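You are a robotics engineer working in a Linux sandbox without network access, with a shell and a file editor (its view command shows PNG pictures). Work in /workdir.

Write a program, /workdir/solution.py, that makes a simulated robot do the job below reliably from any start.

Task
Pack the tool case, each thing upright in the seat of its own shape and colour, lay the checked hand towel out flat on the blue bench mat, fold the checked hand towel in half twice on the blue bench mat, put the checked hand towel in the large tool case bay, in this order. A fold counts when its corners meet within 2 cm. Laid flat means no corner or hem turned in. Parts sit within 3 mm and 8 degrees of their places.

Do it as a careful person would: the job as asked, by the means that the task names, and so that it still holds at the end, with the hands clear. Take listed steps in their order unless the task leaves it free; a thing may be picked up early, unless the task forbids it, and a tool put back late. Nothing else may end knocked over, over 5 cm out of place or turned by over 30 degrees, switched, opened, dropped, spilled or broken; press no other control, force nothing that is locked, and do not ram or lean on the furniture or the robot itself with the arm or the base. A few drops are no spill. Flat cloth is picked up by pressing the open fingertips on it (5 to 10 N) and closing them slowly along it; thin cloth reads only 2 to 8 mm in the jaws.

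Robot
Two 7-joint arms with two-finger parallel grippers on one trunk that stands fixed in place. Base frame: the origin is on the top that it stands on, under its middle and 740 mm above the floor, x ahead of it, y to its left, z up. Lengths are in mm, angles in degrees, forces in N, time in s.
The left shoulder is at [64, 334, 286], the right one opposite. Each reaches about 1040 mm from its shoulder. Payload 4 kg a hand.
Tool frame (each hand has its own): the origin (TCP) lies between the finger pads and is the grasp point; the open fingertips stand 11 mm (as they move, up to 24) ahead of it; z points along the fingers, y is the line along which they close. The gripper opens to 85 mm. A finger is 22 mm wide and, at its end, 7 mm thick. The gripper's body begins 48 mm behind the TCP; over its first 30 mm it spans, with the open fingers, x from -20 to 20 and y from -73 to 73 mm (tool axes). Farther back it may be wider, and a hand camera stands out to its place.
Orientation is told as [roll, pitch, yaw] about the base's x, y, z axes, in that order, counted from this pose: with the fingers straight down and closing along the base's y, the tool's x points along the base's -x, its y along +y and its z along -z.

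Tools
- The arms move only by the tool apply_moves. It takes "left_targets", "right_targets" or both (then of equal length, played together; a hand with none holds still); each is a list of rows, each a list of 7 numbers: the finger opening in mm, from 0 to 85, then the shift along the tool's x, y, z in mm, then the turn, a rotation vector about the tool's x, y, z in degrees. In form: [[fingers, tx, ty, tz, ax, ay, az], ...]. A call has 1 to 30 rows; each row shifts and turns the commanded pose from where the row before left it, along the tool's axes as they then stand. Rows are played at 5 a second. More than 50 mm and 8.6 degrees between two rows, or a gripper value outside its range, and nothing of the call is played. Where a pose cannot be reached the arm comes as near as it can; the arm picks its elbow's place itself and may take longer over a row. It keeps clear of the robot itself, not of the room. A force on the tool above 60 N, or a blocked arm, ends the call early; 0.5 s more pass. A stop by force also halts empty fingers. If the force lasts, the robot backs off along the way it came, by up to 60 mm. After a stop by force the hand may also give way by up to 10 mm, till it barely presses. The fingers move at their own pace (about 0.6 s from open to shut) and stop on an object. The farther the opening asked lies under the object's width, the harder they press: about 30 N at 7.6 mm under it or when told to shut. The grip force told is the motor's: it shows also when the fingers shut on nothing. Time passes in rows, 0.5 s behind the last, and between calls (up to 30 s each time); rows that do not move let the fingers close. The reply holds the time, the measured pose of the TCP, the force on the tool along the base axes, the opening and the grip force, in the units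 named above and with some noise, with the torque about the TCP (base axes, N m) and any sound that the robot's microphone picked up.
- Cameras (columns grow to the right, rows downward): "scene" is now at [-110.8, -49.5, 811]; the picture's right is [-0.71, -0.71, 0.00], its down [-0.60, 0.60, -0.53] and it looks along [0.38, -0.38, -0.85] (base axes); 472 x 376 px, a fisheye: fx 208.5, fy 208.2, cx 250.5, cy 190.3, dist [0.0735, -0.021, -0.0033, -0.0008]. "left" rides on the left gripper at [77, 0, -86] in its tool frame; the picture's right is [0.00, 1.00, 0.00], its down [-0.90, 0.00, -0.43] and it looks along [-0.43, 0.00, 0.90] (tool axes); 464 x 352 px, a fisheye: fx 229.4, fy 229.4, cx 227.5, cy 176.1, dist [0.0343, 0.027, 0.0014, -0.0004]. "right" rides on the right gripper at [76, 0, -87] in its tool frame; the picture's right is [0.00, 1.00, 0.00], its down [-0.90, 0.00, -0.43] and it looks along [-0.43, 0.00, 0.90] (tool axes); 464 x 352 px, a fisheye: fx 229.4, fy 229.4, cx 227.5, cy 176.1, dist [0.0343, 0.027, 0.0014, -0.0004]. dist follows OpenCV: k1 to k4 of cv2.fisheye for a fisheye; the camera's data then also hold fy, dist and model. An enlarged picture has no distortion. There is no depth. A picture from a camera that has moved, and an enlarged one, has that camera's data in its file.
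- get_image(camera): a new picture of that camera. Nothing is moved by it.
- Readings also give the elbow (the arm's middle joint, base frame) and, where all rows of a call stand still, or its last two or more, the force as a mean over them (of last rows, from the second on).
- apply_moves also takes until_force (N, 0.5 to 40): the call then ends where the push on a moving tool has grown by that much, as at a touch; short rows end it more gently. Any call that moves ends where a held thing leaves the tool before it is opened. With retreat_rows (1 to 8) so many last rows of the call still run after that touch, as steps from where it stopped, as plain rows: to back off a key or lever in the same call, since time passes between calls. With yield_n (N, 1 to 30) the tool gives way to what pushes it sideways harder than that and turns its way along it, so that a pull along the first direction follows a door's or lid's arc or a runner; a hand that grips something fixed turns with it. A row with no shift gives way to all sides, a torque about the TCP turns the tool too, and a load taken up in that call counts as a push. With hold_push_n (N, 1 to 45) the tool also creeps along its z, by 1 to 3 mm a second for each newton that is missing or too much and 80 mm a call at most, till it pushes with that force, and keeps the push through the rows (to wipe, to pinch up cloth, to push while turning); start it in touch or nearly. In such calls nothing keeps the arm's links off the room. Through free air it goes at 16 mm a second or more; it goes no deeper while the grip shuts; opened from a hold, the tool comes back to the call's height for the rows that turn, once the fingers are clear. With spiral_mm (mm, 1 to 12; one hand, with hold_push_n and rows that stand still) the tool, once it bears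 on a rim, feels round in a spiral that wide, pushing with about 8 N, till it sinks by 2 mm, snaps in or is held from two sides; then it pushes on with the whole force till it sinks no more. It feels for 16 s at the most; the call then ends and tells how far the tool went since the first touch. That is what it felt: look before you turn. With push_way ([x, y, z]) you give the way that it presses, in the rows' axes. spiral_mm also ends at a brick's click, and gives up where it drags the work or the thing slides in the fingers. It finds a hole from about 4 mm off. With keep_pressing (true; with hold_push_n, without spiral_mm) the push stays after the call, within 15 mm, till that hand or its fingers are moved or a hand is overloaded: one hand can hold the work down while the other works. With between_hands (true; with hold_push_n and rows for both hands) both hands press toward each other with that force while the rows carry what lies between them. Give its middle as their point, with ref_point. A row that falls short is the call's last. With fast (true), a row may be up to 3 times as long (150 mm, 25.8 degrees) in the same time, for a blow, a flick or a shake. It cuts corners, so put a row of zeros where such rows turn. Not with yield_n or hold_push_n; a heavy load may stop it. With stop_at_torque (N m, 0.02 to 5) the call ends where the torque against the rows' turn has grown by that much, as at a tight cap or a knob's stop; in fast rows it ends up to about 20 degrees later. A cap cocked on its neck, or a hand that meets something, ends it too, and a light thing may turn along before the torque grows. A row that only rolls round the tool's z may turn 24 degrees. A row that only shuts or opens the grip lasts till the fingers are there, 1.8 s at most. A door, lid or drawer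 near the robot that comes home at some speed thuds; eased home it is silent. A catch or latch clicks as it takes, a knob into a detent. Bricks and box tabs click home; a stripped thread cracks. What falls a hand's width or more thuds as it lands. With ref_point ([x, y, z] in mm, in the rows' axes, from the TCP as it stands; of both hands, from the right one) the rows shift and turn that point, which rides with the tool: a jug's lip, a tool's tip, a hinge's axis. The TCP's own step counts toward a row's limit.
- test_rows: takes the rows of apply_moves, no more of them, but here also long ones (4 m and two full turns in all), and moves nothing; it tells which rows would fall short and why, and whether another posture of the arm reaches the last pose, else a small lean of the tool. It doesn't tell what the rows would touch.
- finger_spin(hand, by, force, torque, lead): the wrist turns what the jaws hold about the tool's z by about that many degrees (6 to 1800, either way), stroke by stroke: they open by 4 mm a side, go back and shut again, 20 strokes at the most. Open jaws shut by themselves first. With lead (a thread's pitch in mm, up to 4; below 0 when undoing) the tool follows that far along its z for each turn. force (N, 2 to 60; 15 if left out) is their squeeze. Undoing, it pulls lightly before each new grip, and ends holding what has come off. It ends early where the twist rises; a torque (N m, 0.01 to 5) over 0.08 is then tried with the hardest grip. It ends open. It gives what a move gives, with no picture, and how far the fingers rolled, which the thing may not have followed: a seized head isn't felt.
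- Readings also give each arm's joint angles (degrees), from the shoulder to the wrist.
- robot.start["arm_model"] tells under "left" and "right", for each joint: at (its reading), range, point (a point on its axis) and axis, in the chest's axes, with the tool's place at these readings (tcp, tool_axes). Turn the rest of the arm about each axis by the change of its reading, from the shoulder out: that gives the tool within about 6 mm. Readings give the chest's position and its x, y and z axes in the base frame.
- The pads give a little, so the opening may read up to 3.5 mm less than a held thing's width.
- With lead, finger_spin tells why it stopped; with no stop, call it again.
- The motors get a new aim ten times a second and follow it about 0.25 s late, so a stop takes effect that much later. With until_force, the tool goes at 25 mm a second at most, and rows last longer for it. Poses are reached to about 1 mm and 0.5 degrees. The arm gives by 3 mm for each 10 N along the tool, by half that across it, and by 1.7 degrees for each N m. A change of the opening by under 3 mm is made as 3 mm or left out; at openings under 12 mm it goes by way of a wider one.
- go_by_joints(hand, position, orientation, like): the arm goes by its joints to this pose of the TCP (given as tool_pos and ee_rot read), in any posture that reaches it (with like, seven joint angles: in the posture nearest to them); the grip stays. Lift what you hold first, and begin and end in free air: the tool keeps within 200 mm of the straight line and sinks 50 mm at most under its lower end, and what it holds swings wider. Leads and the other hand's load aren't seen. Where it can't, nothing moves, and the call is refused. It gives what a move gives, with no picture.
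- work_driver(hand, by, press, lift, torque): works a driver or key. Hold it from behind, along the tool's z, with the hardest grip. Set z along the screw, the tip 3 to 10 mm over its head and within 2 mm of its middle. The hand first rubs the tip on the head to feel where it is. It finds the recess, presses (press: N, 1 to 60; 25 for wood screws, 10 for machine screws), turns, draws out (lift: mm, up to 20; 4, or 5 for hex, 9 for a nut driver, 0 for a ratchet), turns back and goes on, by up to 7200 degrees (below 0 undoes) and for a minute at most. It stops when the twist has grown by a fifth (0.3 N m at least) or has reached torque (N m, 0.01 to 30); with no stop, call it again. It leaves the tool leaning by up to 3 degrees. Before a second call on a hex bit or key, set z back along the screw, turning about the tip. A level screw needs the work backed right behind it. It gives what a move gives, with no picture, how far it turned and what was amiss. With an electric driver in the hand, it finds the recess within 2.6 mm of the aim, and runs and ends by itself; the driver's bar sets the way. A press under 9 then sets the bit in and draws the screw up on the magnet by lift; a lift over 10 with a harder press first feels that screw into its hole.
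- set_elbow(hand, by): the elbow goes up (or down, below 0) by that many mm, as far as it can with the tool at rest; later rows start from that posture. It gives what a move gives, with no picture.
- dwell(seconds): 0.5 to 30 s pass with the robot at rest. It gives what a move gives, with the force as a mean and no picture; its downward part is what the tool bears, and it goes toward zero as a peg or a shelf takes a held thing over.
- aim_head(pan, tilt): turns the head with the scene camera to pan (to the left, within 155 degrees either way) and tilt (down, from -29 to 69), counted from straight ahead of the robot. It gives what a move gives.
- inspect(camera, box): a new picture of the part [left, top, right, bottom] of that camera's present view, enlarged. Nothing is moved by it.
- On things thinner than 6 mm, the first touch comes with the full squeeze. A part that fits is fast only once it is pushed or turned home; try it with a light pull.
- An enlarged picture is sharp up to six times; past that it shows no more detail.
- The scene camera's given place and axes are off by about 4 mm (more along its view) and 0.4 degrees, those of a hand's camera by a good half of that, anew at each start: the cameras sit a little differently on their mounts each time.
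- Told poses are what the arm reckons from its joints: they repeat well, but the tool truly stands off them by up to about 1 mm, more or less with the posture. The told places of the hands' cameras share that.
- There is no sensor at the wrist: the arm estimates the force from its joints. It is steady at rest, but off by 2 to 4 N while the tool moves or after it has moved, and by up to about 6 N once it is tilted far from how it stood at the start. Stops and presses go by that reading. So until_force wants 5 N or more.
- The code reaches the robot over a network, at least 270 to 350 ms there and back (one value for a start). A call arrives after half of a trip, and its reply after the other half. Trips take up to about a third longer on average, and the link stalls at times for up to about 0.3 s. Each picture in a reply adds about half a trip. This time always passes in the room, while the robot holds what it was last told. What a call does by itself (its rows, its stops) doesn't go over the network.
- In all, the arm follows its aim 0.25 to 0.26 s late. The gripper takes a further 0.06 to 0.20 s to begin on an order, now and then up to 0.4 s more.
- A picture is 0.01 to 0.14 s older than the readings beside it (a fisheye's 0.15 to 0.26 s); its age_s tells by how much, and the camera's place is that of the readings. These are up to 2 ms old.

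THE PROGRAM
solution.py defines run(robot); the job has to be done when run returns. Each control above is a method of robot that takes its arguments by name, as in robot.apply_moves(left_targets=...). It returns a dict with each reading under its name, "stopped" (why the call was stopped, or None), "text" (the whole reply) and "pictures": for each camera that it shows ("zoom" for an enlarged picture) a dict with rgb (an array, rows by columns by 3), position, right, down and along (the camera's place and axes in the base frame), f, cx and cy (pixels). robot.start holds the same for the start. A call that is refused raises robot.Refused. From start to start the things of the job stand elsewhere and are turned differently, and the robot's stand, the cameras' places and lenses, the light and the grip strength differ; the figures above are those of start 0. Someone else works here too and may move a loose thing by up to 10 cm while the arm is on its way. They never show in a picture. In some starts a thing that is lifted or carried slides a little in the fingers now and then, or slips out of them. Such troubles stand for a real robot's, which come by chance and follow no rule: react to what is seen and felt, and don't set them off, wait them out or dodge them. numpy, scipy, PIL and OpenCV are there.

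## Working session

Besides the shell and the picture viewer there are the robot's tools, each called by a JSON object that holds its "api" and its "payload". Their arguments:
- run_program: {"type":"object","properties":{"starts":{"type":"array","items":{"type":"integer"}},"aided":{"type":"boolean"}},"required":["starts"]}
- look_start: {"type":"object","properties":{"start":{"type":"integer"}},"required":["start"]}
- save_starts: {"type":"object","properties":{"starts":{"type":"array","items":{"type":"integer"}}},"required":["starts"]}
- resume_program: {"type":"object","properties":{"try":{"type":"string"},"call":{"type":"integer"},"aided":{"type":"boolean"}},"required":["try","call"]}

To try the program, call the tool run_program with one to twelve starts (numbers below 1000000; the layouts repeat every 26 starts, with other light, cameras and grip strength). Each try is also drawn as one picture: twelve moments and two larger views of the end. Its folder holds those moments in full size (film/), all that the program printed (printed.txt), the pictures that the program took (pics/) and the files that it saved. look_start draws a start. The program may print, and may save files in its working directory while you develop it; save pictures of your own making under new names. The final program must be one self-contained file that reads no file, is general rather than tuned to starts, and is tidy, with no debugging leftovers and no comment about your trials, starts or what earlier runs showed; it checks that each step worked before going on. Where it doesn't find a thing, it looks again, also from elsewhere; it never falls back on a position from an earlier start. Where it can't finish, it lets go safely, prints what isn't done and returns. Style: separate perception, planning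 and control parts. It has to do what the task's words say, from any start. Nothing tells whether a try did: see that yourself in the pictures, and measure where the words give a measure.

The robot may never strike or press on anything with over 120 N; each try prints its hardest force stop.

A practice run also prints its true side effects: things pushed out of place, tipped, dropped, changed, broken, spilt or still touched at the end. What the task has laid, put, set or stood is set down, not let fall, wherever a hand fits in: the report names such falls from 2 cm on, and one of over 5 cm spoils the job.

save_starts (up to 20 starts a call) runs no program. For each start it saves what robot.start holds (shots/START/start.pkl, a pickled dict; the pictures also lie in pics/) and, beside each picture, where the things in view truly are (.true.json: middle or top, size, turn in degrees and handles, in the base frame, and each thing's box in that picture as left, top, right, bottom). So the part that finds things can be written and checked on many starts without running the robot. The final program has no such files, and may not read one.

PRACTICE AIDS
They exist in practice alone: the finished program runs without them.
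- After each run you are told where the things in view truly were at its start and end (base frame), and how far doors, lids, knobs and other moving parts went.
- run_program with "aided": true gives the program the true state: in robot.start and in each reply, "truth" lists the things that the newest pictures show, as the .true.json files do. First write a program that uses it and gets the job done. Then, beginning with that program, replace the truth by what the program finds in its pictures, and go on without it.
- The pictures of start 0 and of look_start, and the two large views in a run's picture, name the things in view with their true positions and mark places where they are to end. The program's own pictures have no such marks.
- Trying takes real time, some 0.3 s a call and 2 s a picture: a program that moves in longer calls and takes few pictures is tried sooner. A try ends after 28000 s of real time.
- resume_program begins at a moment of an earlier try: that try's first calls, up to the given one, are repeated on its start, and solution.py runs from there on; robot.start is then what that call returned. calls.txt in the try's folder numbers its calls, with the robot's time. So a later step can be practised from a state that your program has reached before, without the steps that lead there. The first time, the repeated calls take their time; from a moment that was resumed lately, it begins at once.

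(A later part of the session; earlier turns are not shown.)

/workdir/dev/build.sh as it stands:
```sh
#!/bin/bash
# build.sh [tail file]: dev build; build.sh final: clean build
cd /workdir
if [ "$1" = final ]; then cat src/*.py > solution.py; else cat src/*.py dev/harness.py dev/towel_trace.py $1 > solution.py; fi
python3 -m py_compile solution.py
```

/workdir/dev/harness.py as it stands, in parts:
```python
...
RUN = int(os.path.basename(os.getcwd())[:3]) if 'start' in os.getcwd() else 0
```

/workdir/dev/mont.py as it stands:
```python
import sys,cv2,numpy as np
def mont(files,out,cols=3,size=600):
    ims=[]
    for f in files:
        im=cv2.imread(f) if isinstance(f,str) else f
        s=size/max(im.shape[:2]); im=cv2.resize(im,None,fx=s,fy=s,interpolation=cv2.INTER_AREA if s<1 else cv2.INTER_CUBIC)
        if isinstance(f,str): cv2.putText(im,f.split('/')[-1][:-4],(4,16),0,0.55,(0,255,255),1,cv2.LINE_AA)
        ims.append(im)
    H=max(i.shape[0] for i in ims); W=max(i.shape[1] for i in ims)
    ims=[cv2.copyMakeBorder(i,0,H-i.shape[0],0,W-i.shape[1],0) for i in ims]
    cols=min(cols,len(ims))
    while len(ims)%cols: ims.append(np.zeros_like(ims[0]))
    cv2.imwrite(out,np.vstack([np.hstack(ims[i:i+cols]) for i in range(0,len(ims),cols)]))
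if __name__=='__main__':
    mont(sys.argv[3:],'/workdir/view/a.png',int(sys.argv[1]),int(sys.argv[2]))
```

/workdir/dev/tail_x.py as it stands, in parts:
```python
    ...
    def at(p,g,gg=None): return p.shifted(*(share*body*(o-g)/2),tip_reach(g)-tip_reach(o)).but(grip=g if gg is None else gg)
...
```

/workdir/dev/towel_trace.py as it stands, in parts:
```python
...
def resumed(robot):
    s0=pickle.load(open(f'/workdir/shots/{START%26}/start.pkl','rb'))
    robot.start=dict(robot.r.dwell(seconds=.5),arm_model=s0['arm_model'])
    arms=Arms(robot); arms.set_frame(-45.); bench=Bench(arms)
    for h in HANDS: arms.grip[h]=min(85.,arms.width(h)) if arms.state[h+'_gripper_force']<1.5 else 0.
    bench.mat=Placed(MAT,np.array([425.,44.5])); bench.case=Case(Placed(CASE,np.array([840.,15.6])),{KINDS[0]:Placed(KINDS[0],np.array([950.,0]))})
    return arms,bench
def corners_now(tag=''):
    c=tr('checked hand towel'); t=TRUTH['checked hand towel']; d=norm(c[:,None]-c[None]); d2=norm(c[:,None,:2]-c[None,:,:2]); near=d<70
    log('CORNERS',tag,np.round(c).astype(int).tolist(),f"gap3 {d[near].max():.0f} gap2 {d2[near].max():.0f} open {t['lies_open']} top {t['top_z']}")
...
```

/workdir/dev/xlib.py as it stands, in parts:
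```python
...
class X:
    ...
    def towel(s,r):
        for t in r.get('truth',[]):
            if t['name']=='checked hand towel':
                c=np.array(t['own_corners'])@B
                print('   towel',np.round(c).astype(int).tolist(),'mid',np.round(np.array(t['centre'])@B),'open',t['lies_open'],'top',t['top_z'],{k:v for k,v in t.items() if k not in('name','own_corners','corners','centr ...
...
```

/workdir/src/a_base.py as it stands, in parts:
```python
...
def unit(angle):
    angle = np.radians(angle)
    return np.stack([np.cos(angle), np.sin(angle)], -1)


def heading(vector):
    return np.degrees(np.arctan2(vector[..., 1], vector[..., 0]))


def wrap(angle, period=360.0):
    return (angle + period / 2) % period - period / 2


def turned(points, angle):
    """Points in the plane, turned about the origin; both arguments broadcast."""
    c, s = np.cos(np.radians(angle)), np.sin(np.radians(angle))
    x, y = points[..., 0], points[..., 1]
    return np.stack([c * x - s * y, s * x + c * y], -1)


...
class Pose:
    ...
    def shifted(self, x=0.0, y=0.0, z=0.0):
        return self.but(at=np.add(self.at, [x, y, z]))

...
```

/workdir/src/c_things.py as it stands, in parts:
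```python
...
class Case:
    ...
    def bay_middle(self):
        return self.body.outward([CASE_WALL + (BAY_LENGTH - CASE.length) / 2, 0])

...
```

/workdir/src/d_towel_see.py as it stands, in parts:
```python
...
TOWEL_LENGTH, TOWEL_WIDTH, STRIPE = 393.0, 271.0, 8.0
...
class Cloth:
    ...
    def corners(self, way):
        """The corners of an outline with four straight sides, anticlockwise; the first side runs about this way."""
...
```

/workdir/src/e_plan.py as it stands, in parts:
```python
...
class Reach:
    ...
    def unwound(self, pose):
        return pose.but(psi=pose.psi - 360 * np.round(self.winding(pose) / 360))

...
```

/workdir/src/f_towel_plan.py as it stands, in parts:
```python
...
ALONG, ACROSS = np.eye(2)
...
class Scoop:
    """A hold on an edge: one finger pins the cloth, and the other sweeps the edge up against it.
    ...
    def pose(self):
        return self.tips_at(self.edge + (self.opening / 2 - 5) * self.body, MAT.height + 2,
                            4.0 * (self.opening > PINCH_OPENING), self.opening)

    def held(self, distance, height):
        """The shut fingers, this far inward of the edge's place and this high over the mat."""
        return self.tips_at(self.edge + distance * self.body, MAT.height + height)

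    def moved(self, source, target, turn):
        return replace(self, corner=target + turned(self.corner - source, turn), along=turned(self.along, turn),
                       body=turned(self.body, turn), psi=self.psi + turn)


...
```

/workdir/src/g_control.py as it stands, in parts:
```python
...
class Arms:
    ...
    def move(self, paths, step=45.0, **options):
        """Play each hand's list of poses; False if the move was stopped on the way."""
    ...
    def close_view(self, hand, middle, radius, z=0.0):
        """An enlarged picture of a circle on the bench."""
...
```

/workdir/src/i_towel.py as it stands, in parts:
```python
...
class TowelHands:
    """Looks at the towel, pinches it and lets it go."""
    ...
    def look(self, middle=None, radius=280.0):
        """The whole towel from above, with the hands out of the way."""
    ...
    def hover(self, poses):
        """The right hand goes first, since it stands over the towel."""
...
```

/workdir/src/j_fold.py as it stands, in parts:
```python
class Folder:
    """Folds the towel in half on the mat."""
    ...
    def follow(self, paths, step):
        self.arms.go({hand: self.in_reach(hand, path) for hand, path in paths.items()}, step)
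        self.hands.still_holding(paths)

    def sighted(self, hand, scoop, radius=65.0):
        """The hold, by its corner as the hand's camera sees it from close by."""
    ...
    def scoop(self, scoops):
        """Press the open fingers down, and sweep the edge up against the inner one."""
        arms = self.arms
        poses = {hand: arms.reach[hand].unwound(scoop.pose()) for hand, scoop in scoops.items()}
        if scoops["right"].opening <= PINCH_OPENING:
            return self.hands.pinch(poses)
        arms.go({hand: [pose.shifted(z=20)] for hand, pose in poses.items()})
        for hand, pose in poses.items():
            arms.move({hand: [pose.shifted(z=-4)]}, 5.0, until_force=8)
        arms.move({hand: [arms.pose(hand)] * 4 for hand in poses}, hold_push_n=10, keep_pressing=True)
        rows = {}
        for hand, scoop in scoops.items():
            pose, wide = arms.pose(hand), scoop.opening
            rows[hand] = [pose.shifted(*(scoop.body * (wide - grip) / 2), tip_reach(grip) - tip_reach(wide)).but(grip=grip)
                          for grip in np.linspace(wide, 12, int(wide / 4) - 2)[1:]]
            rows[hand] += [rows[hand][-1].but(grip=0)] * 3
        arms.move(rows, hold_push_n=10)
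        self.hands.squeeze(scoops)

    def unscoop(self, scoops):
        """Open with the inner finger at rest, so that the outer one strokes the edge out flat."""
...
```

View /workdir/view/a.png

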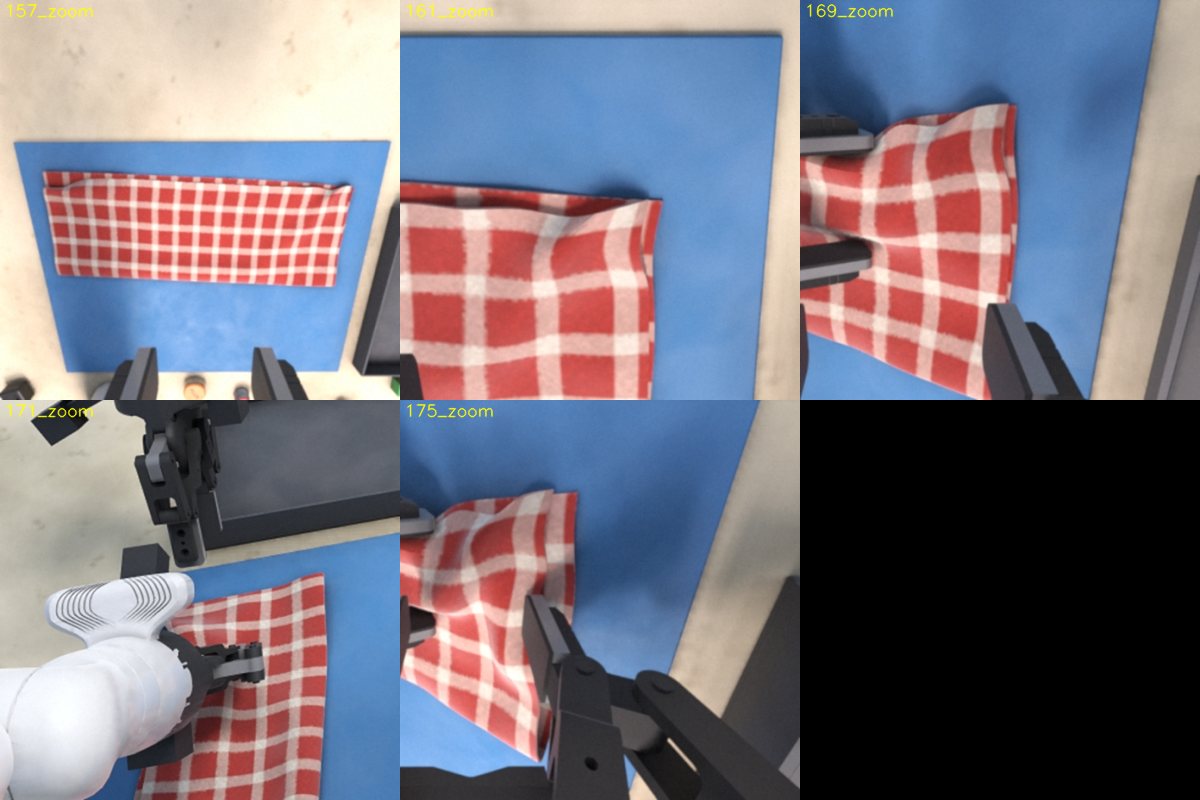

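```bash
cd /workdir; python3 - <<'EOF'
s=open('src/f_towel_plan.py').read()
s+='''

def packet_hold(cloth):
    """A deep hold on the open end of the folded towel."""
    right, far, _, left = cloth.corners(ALONG)
    body = unit(heading(far - right))
    return Scoop(left, turned(body, -90), body, 58.0, 66.0, heading(body) + 270)


def into_bay(start, case):
    """The hold where it ends in the bay, the way there, and the way down."""
    length, body = TOWEL_LENGTH / 2, unit(case.body.yaw - 90)
    end = start.moved(start.corner + TOWEL_WIDTH / 4 * start.along, case.bay_middle() - length / 2 * body,
                      wrap(heading(body) - heading(start.body)))
    hang = length - start.intake
    way = [start.held(start.intake, 20), start.held(start.intake + 0.3 * hang, 0.7 * hang),
           start.held(start.intake + 0.6 * hang, hang + 70), end.held(length + 5, hang + 70)]
    down = [end.held(length + 5, hang + 20), end.held(start.intake + hang / 2, hang / 2 + 8), end.held(start.intake, 14)]
    return end, way, down
'''
open('src/f_towel_plan.py','w').write(s)
s=open('src/j_fold.py').read()
s=s.replace('''        arms.move(rows, hold_push_n=10)
''','''        arms.move(rows, hold_push_n=10)
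        arms.move({hand: [arms.pose(hand).shifted(z=3)] * 2 for hand in scoops})
''')
s+='''
    def stow(self, scoop):
        """Carry the folded towel by its open end and lay it in the bay."""
        self.hands.hover({"right": self.arms.reach["right"].unwound(scoop.pose())})
        scoop = self.sighted("right", scoop)
        self.scoop({"right": scoop})
        end, way, down = into_bay(scoop, self.bench.case)
        self.follow({"right": way}, 22.0)
        self.follow({"right": down}, 12.0)
        self.unscoop({"right": end})
        return self.bench.case.bay_middle()
'''
open('src/j_fold.py','w').write(s)
EOF
cat > dev/x1.py <<'EOF'
_fo=Folder.follow
def _follow(s,paths,step):
    _fo(s,paths,step); p=s.arms.pose('right'); s.arms.close_view('right',p.at[:2]+30*unit(p.psi),75,p.at[2]-30); corners_now('f')
Folder.follow=_follow
def dev(robot):
    arms,bench=resumed(robot); H=TowelHands(bench); F=Folder(H)
    c=H.look(np.array([410.,120]),140); corners_now('packet')
    c=H.look(F.stow(replace(packet_hold(c),opening=(66.,80.)[RUN%2])),140); corners_now('bay')
EOF
dev/build.sh dev/x1.py; tail -3 runs/070_start2/calls.txt
```

```text
148 264.7 s apply_moves
149 266.0 s dwell
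150 266.4 s inspect
```

{"api": "resume_program", "payload": {"try": "070_start2", "call": 149, "aided": true}}

```text
start 2: the program ran to its end; ended at 314 s after 27 calls; force stops 0; side effects: none; picture: runs/072_start2/film.png
truly, at the start (base frame, mm): solder reel middle [227.0, -470.0, 15.0], turned -146.0 degrees; signal finder middle [272.0, -550.0, 17.0], turned 72.0 degrees; flux tin middle [182.0, -400.0, 11.0], turned -103.0 degrees; aerial splitter middle [335.0, -629.0, 14.0], turned -76.0 degrees; fuse carton middle [445.0, -650.0, 12.0], turned -127.0 degrees; tape roll middle [431.0, -732.0, 10.0], turned -99.0 degrees; meter battery middle [526.0, -777.0, 9.0], turned -133.0 degrees; power adaptor middle [566.0, -833.0, 23.0], turned -47.0 degrees; checked hand towel middle [669.0, -272.0, 19.0], its own corners [[649.0, -323.0, 1.0], [561.0, -227.0, 2.0], [594.0, -211.0, 1.0], [771.0, -286.0, 1.0]], 21% lying open; blue bench mat top [332.0, -269.0, 3.0], turned -45.0 degrees; large tool case bay top [552.0, -530.0, 5.0], turned -45.0 degrees
truly, at the end (base frame, mm): solder reel middle [227.0, -470.0, 15.0], turned -146.0 degrees; signal finder middle [272.0, -550.0, 17.0], turned 72.0 degrees; flux tin middle [182.0, -400.0, 11.0], turned -103.0 degrees; aerial splitter middle [335.0, -629.0, 14.0], turned -76.0 degrees; fuse carton middle [445.0, -650.0, 12.0], turned -127.0 degrees; tape roll middle [431.0, -732.0, 10.0], turned -99.0 degrees; meter battery middle [526.0, -777.0, 9.0], turned -133.0 degrees; power adaptor middle [566.0, -833.0, 23.0], turned -47.0 degrees; checked hand towel middle [556.0, -524.0, 13.0], its own corners [[653.0, -520.0, 11.0], [659.0, -503.0, 6.0], [660.0, -507.0, 8.0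], [648.0, -503.0, 27.0]], 24% lying open; blue bench mat top [332.0, -269.0, 3.0], turned -45.0 degrees; large tool case bay top [552.0, -530.0, 5.0], turned -45.0 degrees; tool case middle [605.0, -583.0, 18.0], turned -45.0 degrees
```

{"api": "resume_program", "payload": {"try": "070_start2", "call": 149, "aided": true}}

```text
start 2: the program ran to its end; ended at 320 s after 31 calls; force stops 0; side effects: none; picture: runs/073_start2/film.png
truly, at the start (base frame, mm): solder reel middle [227.0, -470.0, 15.0], turned -146.0 degrees; signal finder middle [272.0, -550.0, 17.0], turned 72.0 degrees; flux tin middle [182.0, -400.0, 11.0], turned -103.0 degrees; aerial splitter middle [335.0, -629.0, 14.0], turned -76.0 degrees; fuse carton middle [445.0, -650.0, 12.0], turned -127.0 degrees; tape roll middle [431.0, -732.0, 10.0], turned -99.0 degrees; meter battery middle [526.0, -777.0, 9.0], turned -133.0 degrees; power adaptor middle [566.0, -833.0, 23.0], turned -47.0 degrees; checked hand towel middle [669.0, -272.0, 19.0], its own corners [[649.0, -323.0, 1.0], [561.0, -227.0, 2.0], [594.0, -211.0, 1.0], [771.0, -286.0, 1.0]], 21% lying open; blue bench mat top [332.0, -269.0, 3.0], turned -45.0 degrees; large tool case bay top [552.0, -530.0, 5.0], turned -45.0 degrees
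truly, at the end (base frame, mm): solder reel middle [227.0, -470.0, 15.0], turned -146.0 degrees; signal finder middle [272.0, -550.0, 17.0], turned 72.0 degrees; flux tin middle [182.0, -400.0, 11.0], turned -103.0 degrees; aerial splitter middle [335.0, -629.0, 14.0], turned -76.0 degrees; fuse carton middle [445.0, -650.0, 12.0], turned -127.0 degrees; tape roll middle [431.0, -732.0, 10.0], turned -99.0 degrees; meter battery middle [526.0, -777.0, 9.0], turned -133.0 degrees; power adaptor middle [566.0, -833.0, 23.0], turned -47.0 degrees; checked hand towel middle [546.0, -542.0, 14.0], its own corners [[634.0, -530.0, 7.0], [638.0, -525.0, 6.0], [645.0, -519.0, 6.0], [644.0, -525.0, 22.0]], 24% lying open; blue bench mat top [332.0, -269.0, 3.0], turned -45.0 degrees; large tool case bay top [552.0, -530.0, 5.0], turned -45.0 degrees; tool case middle [605.0, -583.0, 18.0], turned -45.0 degrees
```

```bash
cd /workdir; for r in 072 073; do grep -E "CORNERS|PINCHED|Error|Trouble|cannot|look spread" runs/${r}_start2/log.txt | cut -c1-150; done; python3 dev/mont.py 4 380 $(for r in 072 073; do ls runs/${r}_start2/pics/*zoom.png | tail -4; done)
```

```text
[272|189|c6]   look spread 0.25 flat False rect [407.8 119.6 198.5 142.9 -15.4]
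[272|189|c6] CORNERS packet [[346, 209, 7], [327, 202, 8], [351, 200, 7], [341, 187, 16]] gap3 25 gap2 25 open 0.26 top 31.0
[288|226|c14] PINCHED [(8.8, 22.9)] [(8.8, 22.9)]
[296|268|c17] CORNERS f [[815, -57, 208], [810, -59, 218], [833, -64, 221], [815, -78, 244]] gap3 42 gap2 23 open 0.07 top 257.0
[303|302|c20] CORNERS f [[819, 89, 19], [809, 91, 26], [832, 85, 28], [814, 70, 51]] gap3 38 gap2 23 open 0.2 top 64.0
[313|322|c26]   look spread 0.23 flat False rect [761.5  22.9 188.5 145.5  88.3]
[313|322|c26] CORNERS bay [[829, 94, 11], [822, 110, 6], [825, 108, 8], [814, 103, 27]] gap3 24 gap2 18 open 0.24 top 43.0
[272|9|c6]   look spread 0.25 flat False rect [407.8 119.7 198.5 142.8 -15.4]
[272|9|c6] CORNERS packet [[346, 209, 7], [327, 202, 8], [351, 200, 7], [341, 187, 16]] gap3 25 gap2 25 open 0.26 top 31.0
[295|84|c18] PINCHED [(6.8, 12.1)] [(6.8, 12.2)]
[303|124|c21] CORNERS f [[805, -57, 199], [800, -62, 212], [820, -76, 221], [821, -84, 233]] gap3 46 gap2 31 open 0.08 top 247.0
[310|155|c24] CORNERS f [[819, 74, 8], [801, 77, 29], [823, 61, 41], [820, 57, 52]] gap3 47 gap2 27 open 0.2 top 64.0
[319|173|c30]   look spread 0.22 flat False rect [766.   -1.1 188.2 149.3  89.4]
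[319|173|c30] CORNERS bay [[823, 74, 7], [822, 80, 6], [823, 89, 6], [827, 84, 22]] gap3 19 gap2 16 open 0.24 top 41.0
```

View /workdir/view/a.png

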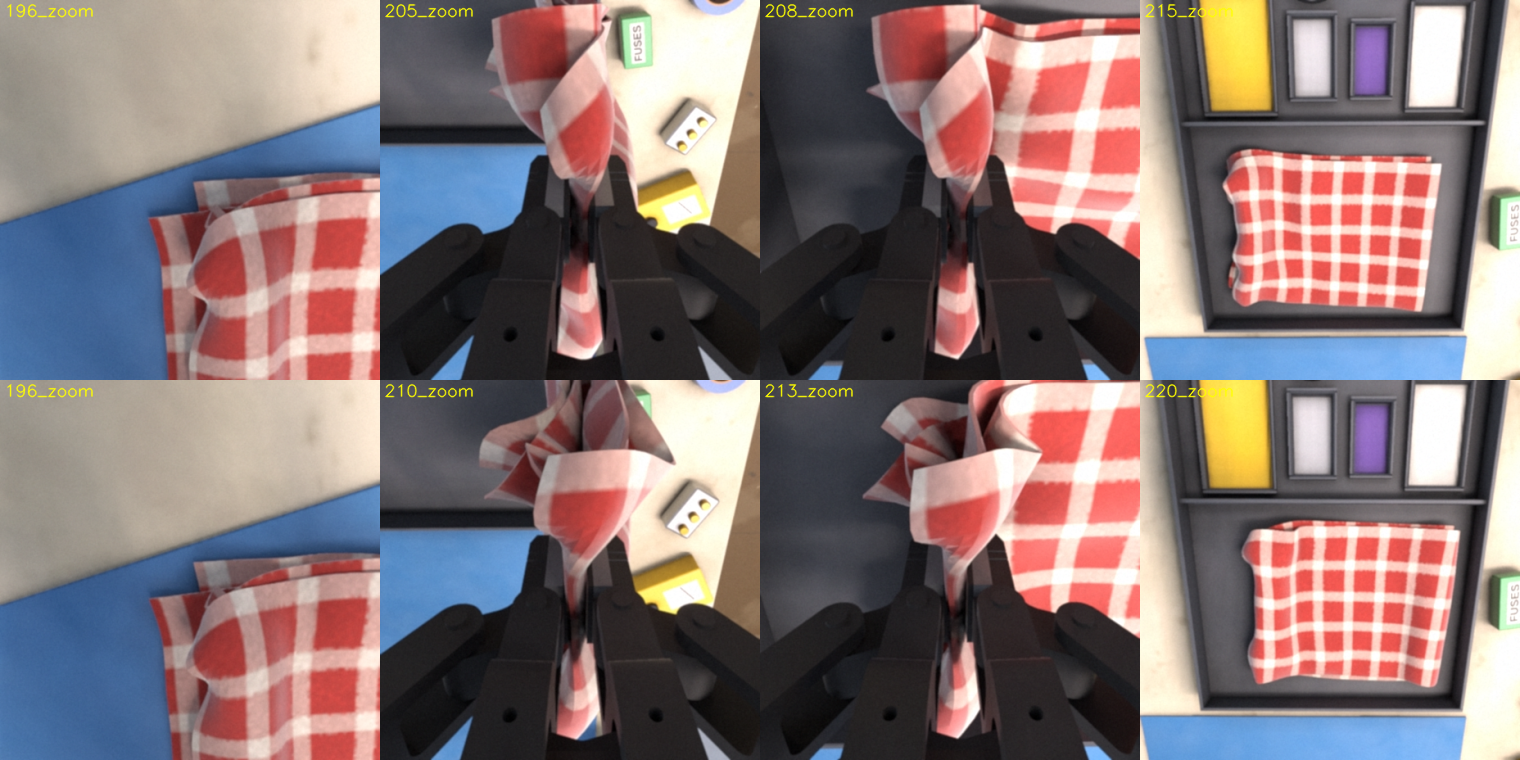

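```bash
cd /workdir; wc -l src/*.py dev/*.py dev/*.sh; cat src/a_base.py src/d_towel_see.py
```

```text
   176 src/a_base.py
   192 src/b_see.py
   240 src/c_things.py
   149 src/d_towel_see.py
   176 src/e_plan.py
   184 src/f_towel_plan.py
   151 src/g_control.py
   307 src/h_pack.py
   172 src/i_towel.py
    79 src/j_fold.py
     6 dev/ed.py
    99 dev/harness.py
    16 dev/lib.py
    15 dev/mont.py
     8 dev/oview.py
    12 dev/sheet.py
    10 dev/t1.py
    10 dev/t10.py
    24 dev/t2.py
    15 dev/t3.py
     5 dev/t4.py
     5 dev/t5.py
    20 dev/t6.py
    17 dev/t7.py
    13 dev/t8.py
    16 dev/t9.py
    19 dev/tail_flat.py
     4 dev/tail_pack.py
   224 dev/tail_x.py
    23 dev/towel_trace.py
    16 dev/tv.py
    20 dev/tw.py
    28 dev/util.py
     8 dev/x1.py
   195 dev/xfold.py
   101 dev/xlib.py
     5 dev/build.sh
     3 dev/g.sh
     2 dev/last.sh
     2 dev/mk.sh
     3 dev/sum.sh
  2770 total
"""Pack the tool case, then spread, fold and stow the checked hand towel.

All work is done in a bench frame that is found from the blue mat: it shares the
base frame's origin and z, and its first axis runs along the mat toward the case.
Lengths are in mm, angles in degrees, forces in N.
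"""
from contextlib import suppress
from dataclasses import dataclass, replace
from functools import cached_property, lru_cache
from itertools import permutations

import cv2
import numpy as np
from scipy.ndimage import gaussian_filter1d, minimum_filter1d
from scipy.optimize import least_squares
from scipy.spatial.transform import Rotation


# =============================================================================
# The things of the job, and plain geometry
# =============================================================================

@dataclass(frozen=True)
class Kind:
    """A part: its footprint, its heights and how it and its seat look."""
    name: str
    length: float
    width: float
    body: float          # height of the body that the fingers can hold
    height: float        # height with knob, posts or prongs
    coloured_from: float  # the part shows its own colour from this height up
    hue: float = None    # None for white and grey things
    spread: float = 13   # how far the hue strays with the light
    round: bool = False
    posts: bool = False  # gold posts on top


KINDS = (
    Kind("meter battery", 46, 26, 17, 17, 0, hue=268, spread=24),
    Kind("tape roll", 50, 50, 19, 19, 0, hue=230, round=True),
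    Kind("flux tin", 38, 38, 22, 22, 16, hue=30, spread=14, round=True),
    Kind("fuse carton", 46, 26, 24, 24, 0, hue=128, spread=36),
    Kind("aerial splitter", 52, 30, 18, 28, 17, posts=True),
    Kind("solder reel", 28, 28, 30, 30, 28, hue=359, spread=16, round=True),
    Kind("signal finder", 82, 52, 28, 34, 0, hue=53, spread=15),
    Kind("power adaptor", 68, 40, 30, 46, 29),
)

MAT = Kind("bench mat", 456, 336, 3, 3, 0, hue=209)
CASE = Kind("tool case", 330, 250, 36, 36, 0)
CASE_FLOOR, CASE_WALL, BAY_LENGTH = 5.0, 5.0, 172.0
RIM_TOP, RIM_PLAY = 15.0, 1.5


def unit(angle):
    angle = np.radians(angle)
    return np.stack([np.cos(angle), np.sin(angle)], -1)


def heading(vector):
    return np.degrees(np.arctan2(vector[..., 1], vector[..., 0]))


def wrap(angle, period=360.0):
    return (angle + period / 2) % period - period / 2


def turned(points, angle):
    """Points in the plane, turned about the origin; both arguments broadcast."""
    c, s = np.cos(np.radians(angle)), np.sin(np.radians(angle))
    x, y = points[..., 0], points[..., 1]
    return np.stack([c * x - s * y, s * x + c * y], -1)


def norm(vectors):
    return np.linalg.norm(vectors, axis=-1)


def at_height(points, z):
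    points = np.asarray(points, float)
    return np.concatenate([points, np.broadcast_to(z, points.shape[:-1])[..., None]], -1)


def about_z(angle):
    return Rotation.from_euler("z", angle, degrees=True).as_matrix()


@dataclass(eq=False)
class Placed:
    """Where a part or its seat is: middle, direction of its length, height of its foot."""
    kind: Kind
    at: np.ndarray
    yaw: float = 0.0
    foot: float = 0.0
    score: float = 0.0

    def outward(self, points):
        """From the thing's own axes to the bench's."""
        return self.at + turned(np.asarray(points, float), self.yaw)

    def inward(self, points):
        return turned(points - self.at, -self.yaw)

    def beyond(self, points):
        """How far points in the plane lie outside the footprint; below 0 inside."""
        local = self.inward(points)
        if self.kind.round:
            return norm(local) - self.kind.length / 2
        over = np.abs(local) - np.array([self.kind.length, self.kind.width]) / 2
        return norm(np.maximum(over, 0)) + np.minimum(over.max(-1), 0)


def outline(kind, count=64):
    """Points round a part's footprint, with their outward normals."""
    if kind.round:
        normals = unit(np.arange(count) * 360.0 / count)
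        return normals * kind.length / 2, normals
    half = np.array([kind.length, kind.width]) / 2
    points, normals = [], []
    for axis in (0, 1):
        share = half[1 - axis] / half.sum()
        along = np.linspace(-1, 1, max(4, round(count * share / 2))) * (half[1 - axis] - 3)
        for sign in (-1, 1):
            normal = np.eye(2)[axis] * sign
            points.append(normal * half + np.outer(along, np.eye(2)[1 - axis]))
            normals.append(np.tile(normal, (len(along), 1)))
    return np.vstack(points), np.vstack(normals)


@dataclass(frozen=True, eq=False)
class Pose:
    """A hand's pose and opening.

    psi is the way that the hand's camera looks; it is not wrapped, so it also tells how
    far the wrist is wound. lean is the way and the angle of the fingers off straight down.
    """
    at: np.ndarray
    psi: float
    lean: np.ndarray = (0.0, 0.0)
    grip: float = 85.0

    @staticmethod
    def of(vector):
        return Pose(vector[:3], vector[3], vector[4:6], vector[6])

    def vector(self):
        return np.array([*self.at, self.psi, *self.lean, self.grip], float)

    def axes(self):
        tilt = Rotation.from_rotvec([self.lean[1], -self.lean[0], 0], degrees=True).as_matrix()
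        return tilt @ about_z(self.psi) @ FINGERS_DOWN

    def but(self, z=None, **changes):
        pose = replace(self, **changes)
        return pose if z is None else replace(pose, at=at_height(pose.at[:2], z))

    def shifted(self, x=0.0, y=0.0, z=0.0):
        return self.but(at=np.add(self.at, [x, y, z]))

    def backed(self, distance):
        return self.but(at=self.at - distance * self.axes()[:, 2])

    def carried(self, source, target, turn):
        """The pose that takes what is held from one foot point to another, upright."""
        return self.but(at=target + about_z(turn) @ (self.at - source), psi=self.psi + turn,
                        lean=turned(np.asarray(self.lean, float), turn))


HANDS = ("left", "right")
FINGERS_DOWN = np.diag([-1.0, 1.0, -1.0])
HAND_CAMERA = np.array([75.7, 0.0, -86.2])


def tip_reach(opening):
    """How far the fingertips stand ahead of the TCP: they swing forward as they close."""
    return 11 + 0.93 * (np.sqrt(57.15 ** 2 - (opening / 2 - 5) ** 2) - 43.1)


# =============================================================================
# Perception: the towel
# =============================================================================

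TOWEL_LENGTH, TOWEL_WIDTH, STRIPE = 393.0, 271.0, 8.0
TOWEL_DIAGONAL = float(np.hypot(TOWEL_LENGTH, TOWEL_WIDTH))


def redness(rgb):
    return np.log(rgb[..., 0] + 12) - np.log(rgb[..., 1] + 12)


def towel_mask(plan, mat):
    """The largest patch of red checks, with the pale stripes between and beside them."""
    rgb = plan.blur(plan.rgb, 0.6 * plan.step)
    red = plan.opened((hue_likeness(rgb, 0, 17, 0.4) > 0.5) & plan.seen, 3)
    near = cv2.dilate(red.astype(np.uint8), plan.disc(2 * STRIPE + 4)) > 0
    pink = redness(rgb) > max(redness(plan.view.bench).item(), 0.0) + 0.1
    on_mat = (mat.beyond(plan.grid) < -4) & (chroma(rgb)[..., 0] > -0.2)
    mask = plan.closed(red | plan.opened(near & (pink | on_mat) & plan.seen, 4), 1.6 * STRIPE)
    patches = plan.blobs(mask, 1500)
    return plan.filled(patches[0]) if patches else None


@dataclass(eq=False)
class Tip:
    """A point of the towel's outline, the two sides that run from it, and how like hems they are."""
    at: np.ndarray
    sides: np.ndarray
    hems: np.ndarray

    @property
    def inward(self):
        return unit(heading(self.sides.sum(0)))

    @property
    def angle(self):
        return np.degrees(np.arccos(np.clip(self.sides[0] @ self.sides[1], -1, 1)))

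    @property
    def sure(self):
        """0 to 1: how likely this is a corner of the towel and not of a fold."""
        square = ramp(abs(self.angle - 88), 35, 12)
        return float(max(self.hems.min() * (0.6 + 0.4 * square), 0.45 * self.hems.max() * ramp(self.angle, 100, 65)))


class Cloth:
    """The towel as it is seen from above."""

    def __init__(self, plan, mask):
        self.plan, self.mask = plan, mask
        ring = plan.blobs(mask, 0)[0]
        ring = ring if cv2.contourArea(ring.astype(np.float32), True) > 0 else ring[::-1]
        ring = gaussian_filter1d(ring, 1.5 / plan.step, axis=0, mode="wrap")
        run = np.r_[0, np.cumsum(norm(np.diff(ring, axis=0)))]
        self.outline = np.stack([np.interp(np.arange(0, run[-1], 2.0), run, column) for column in ring.T], -1)
        self.middle = plan.grid[mask].mean(0)
        self.spread = area(self.outline) / (TOWEL_LENGTH * TOWEL_WIDTH)
        around = cv2.dilate(mask.astype(np.uint8), plan.disc(3 * plan.step)) > 0
        self.whole = plan.seen[around].all() and around[1:-1, 1:-1].sum() == around.sum()

    @staticmethod
    def find(view, middle, size, mat, z=8.0):
        plan = Plan(view, middle, size, z, float(np.clip(size / 500, 1.0, 3.0)))
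        mask = towel_mask(plan, mat)
        return None if mask is None else Cloth(plan, mask)

    def covers(self, points):
        return self.plan.sample(self.mask, points) > 0.5

    def corners(self, way):
        """The corners of an outline with four straight sides, anticlockwise; the first side runs about this way."""
        middle, _, _, yaw = rectangle(self.outline)
        yaw = heading(way) + wrap(yaw - heading(way), 90)
        lines = []
        for quarter in range(4):
            x, y = turned(self.outline - middle, -yaw - 90 * quarter).T
            side = self.outline[(np.abs(x) < 0.85 * x.max()) & (y < 0.6 * y.min())]
            lines.append(cv2.fitLine(side.astype(np.float32), cv2.DIST_L1, 0, 0.01, 0.01).reshape(2, 2))
        return np.array([point + way * np.linalg.solve(np.stack([way, -other_way], 1), other - point)[0]
                         for (way, point), (other_way, other) in zip(lines, np.roll(lines, 1, 0))], float)

    def depth_to_edge(self, near, inward):
        """How far inward of a point the outline is met; None where it isn't to be seen."""
        depths = np.arange(-50.0, 50.0, 0.5)
        lines = near + np.outer(depths, inward) + np.arange(-8, 9, 2)[:, None, None] * turned(inward, 90)
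        on, seen = self.covers(lines), self.plan.sample(self.plan.seen, lines) > 0.5
        found = [depths[first] for first, row in zip(on.argmax(1), seen) if first > 8 and row[first - 8]]
        return np.median(found) if len(found) >= 5 else None

    def corner_near(self, near, along, body):
        """The corner from which the cloth lies these two ways, or None."""
        for distance in (40, 18):
            for inward, other in ((body, along), (along, body)):
                depth = self.depth_to_edge(near + distance * other, inward)
                if depth is None:
                    return None
                near = near + depth * inward
        return near

    def lies_flat(self):
        """Whether the outline is the towel's full rectangle, with no corner or hem turned in."""
        middle, length, width, yaw = rectangle(self.outline)
        local = turned(self.outline - middle, -yaw)
        corners = np.array([[-1, -1], [1, -1], [1, 1], [-1, 1]]) * [length / 2, width / 2]
        missing = max(norm(local - corner).min() for corner in corners)
        return self.spread > 0.94 and missing < 18 and length > TOWEL_LENGTH - 10 and width > TOWEL_WIDTH - 10

    def lies_on(self, mat):
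        return mat.beyond(self.outline).max() < 0

    @cached_property
    def stripes(self):
        """The slope of the pattern at each cell; none at the outline."""
        plan = self.plan
        smooth = plan.blur(redness(plan.rgb), 1.3)
        inner = cv2.erode(self.mask.astype(np.uint8), plan.disc(7))
        return np.dstack(np.gradient(smooth)[::-1]) * inner[..., None]

    def runs_with_stripes(self, points, way):
        """0 to 1: whether the stripes at these points run this way, as they do beside a hem."""
        slopes = self.plan.sample(self.stripes, points).reshape(-1, 2)
        weight, off = norm(slopes) ** 2, wrap(heading(slopes) - heading(way) - 90, 180)
        return float(ramp(weight @ np.exp(-(off / 14) ** 2) / (weight.sum() + 1e-6), 0.1, 0.3))

    def hem_between(self, start, end, inward):
        """How much of the way between two points the stripes run along it."""
        line = np.linspace(start, end, 120)
        band = line + np.arange(4.0, 34.0, 2.0)[:, None, None] * inward
        return np.mean([self.runs_with_stripes(part, end - start) for part in np.split(band, 6, axis=1)])

    @cached_property
    def tips(self):
        ring, count = self.outline, len(self.outline)
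        back, ahead = np.roll(ring, 13, 0) - ring, np.roll(ring, -13, 0) - ring
        angle = (heading(back) - heading(ahead)) % 360
        tips = []
        for index in np.flatnonzero((angle < 132) & (angle == minimum_filter1d(angle, 17, mode="wrap"))):
            sides, hems = [], []
            for sign in (-1, 1):
                side = ring[(index + sign * np.arange(3, 22)) % count]
                way = unit(heading(side[-7:].mean(0) - side[:7].mean(0)))
                inside = side + np.arange(4.0, 28.0, 1.5)[:, None, None] * turned(way, 90 * sign)
                sides.append(way)
                hems.append(self.runs_with_stripes(inside, way))
            tips.append(Tip(ring[index], np.array(sides), np.array(hems)))
        return tips
```

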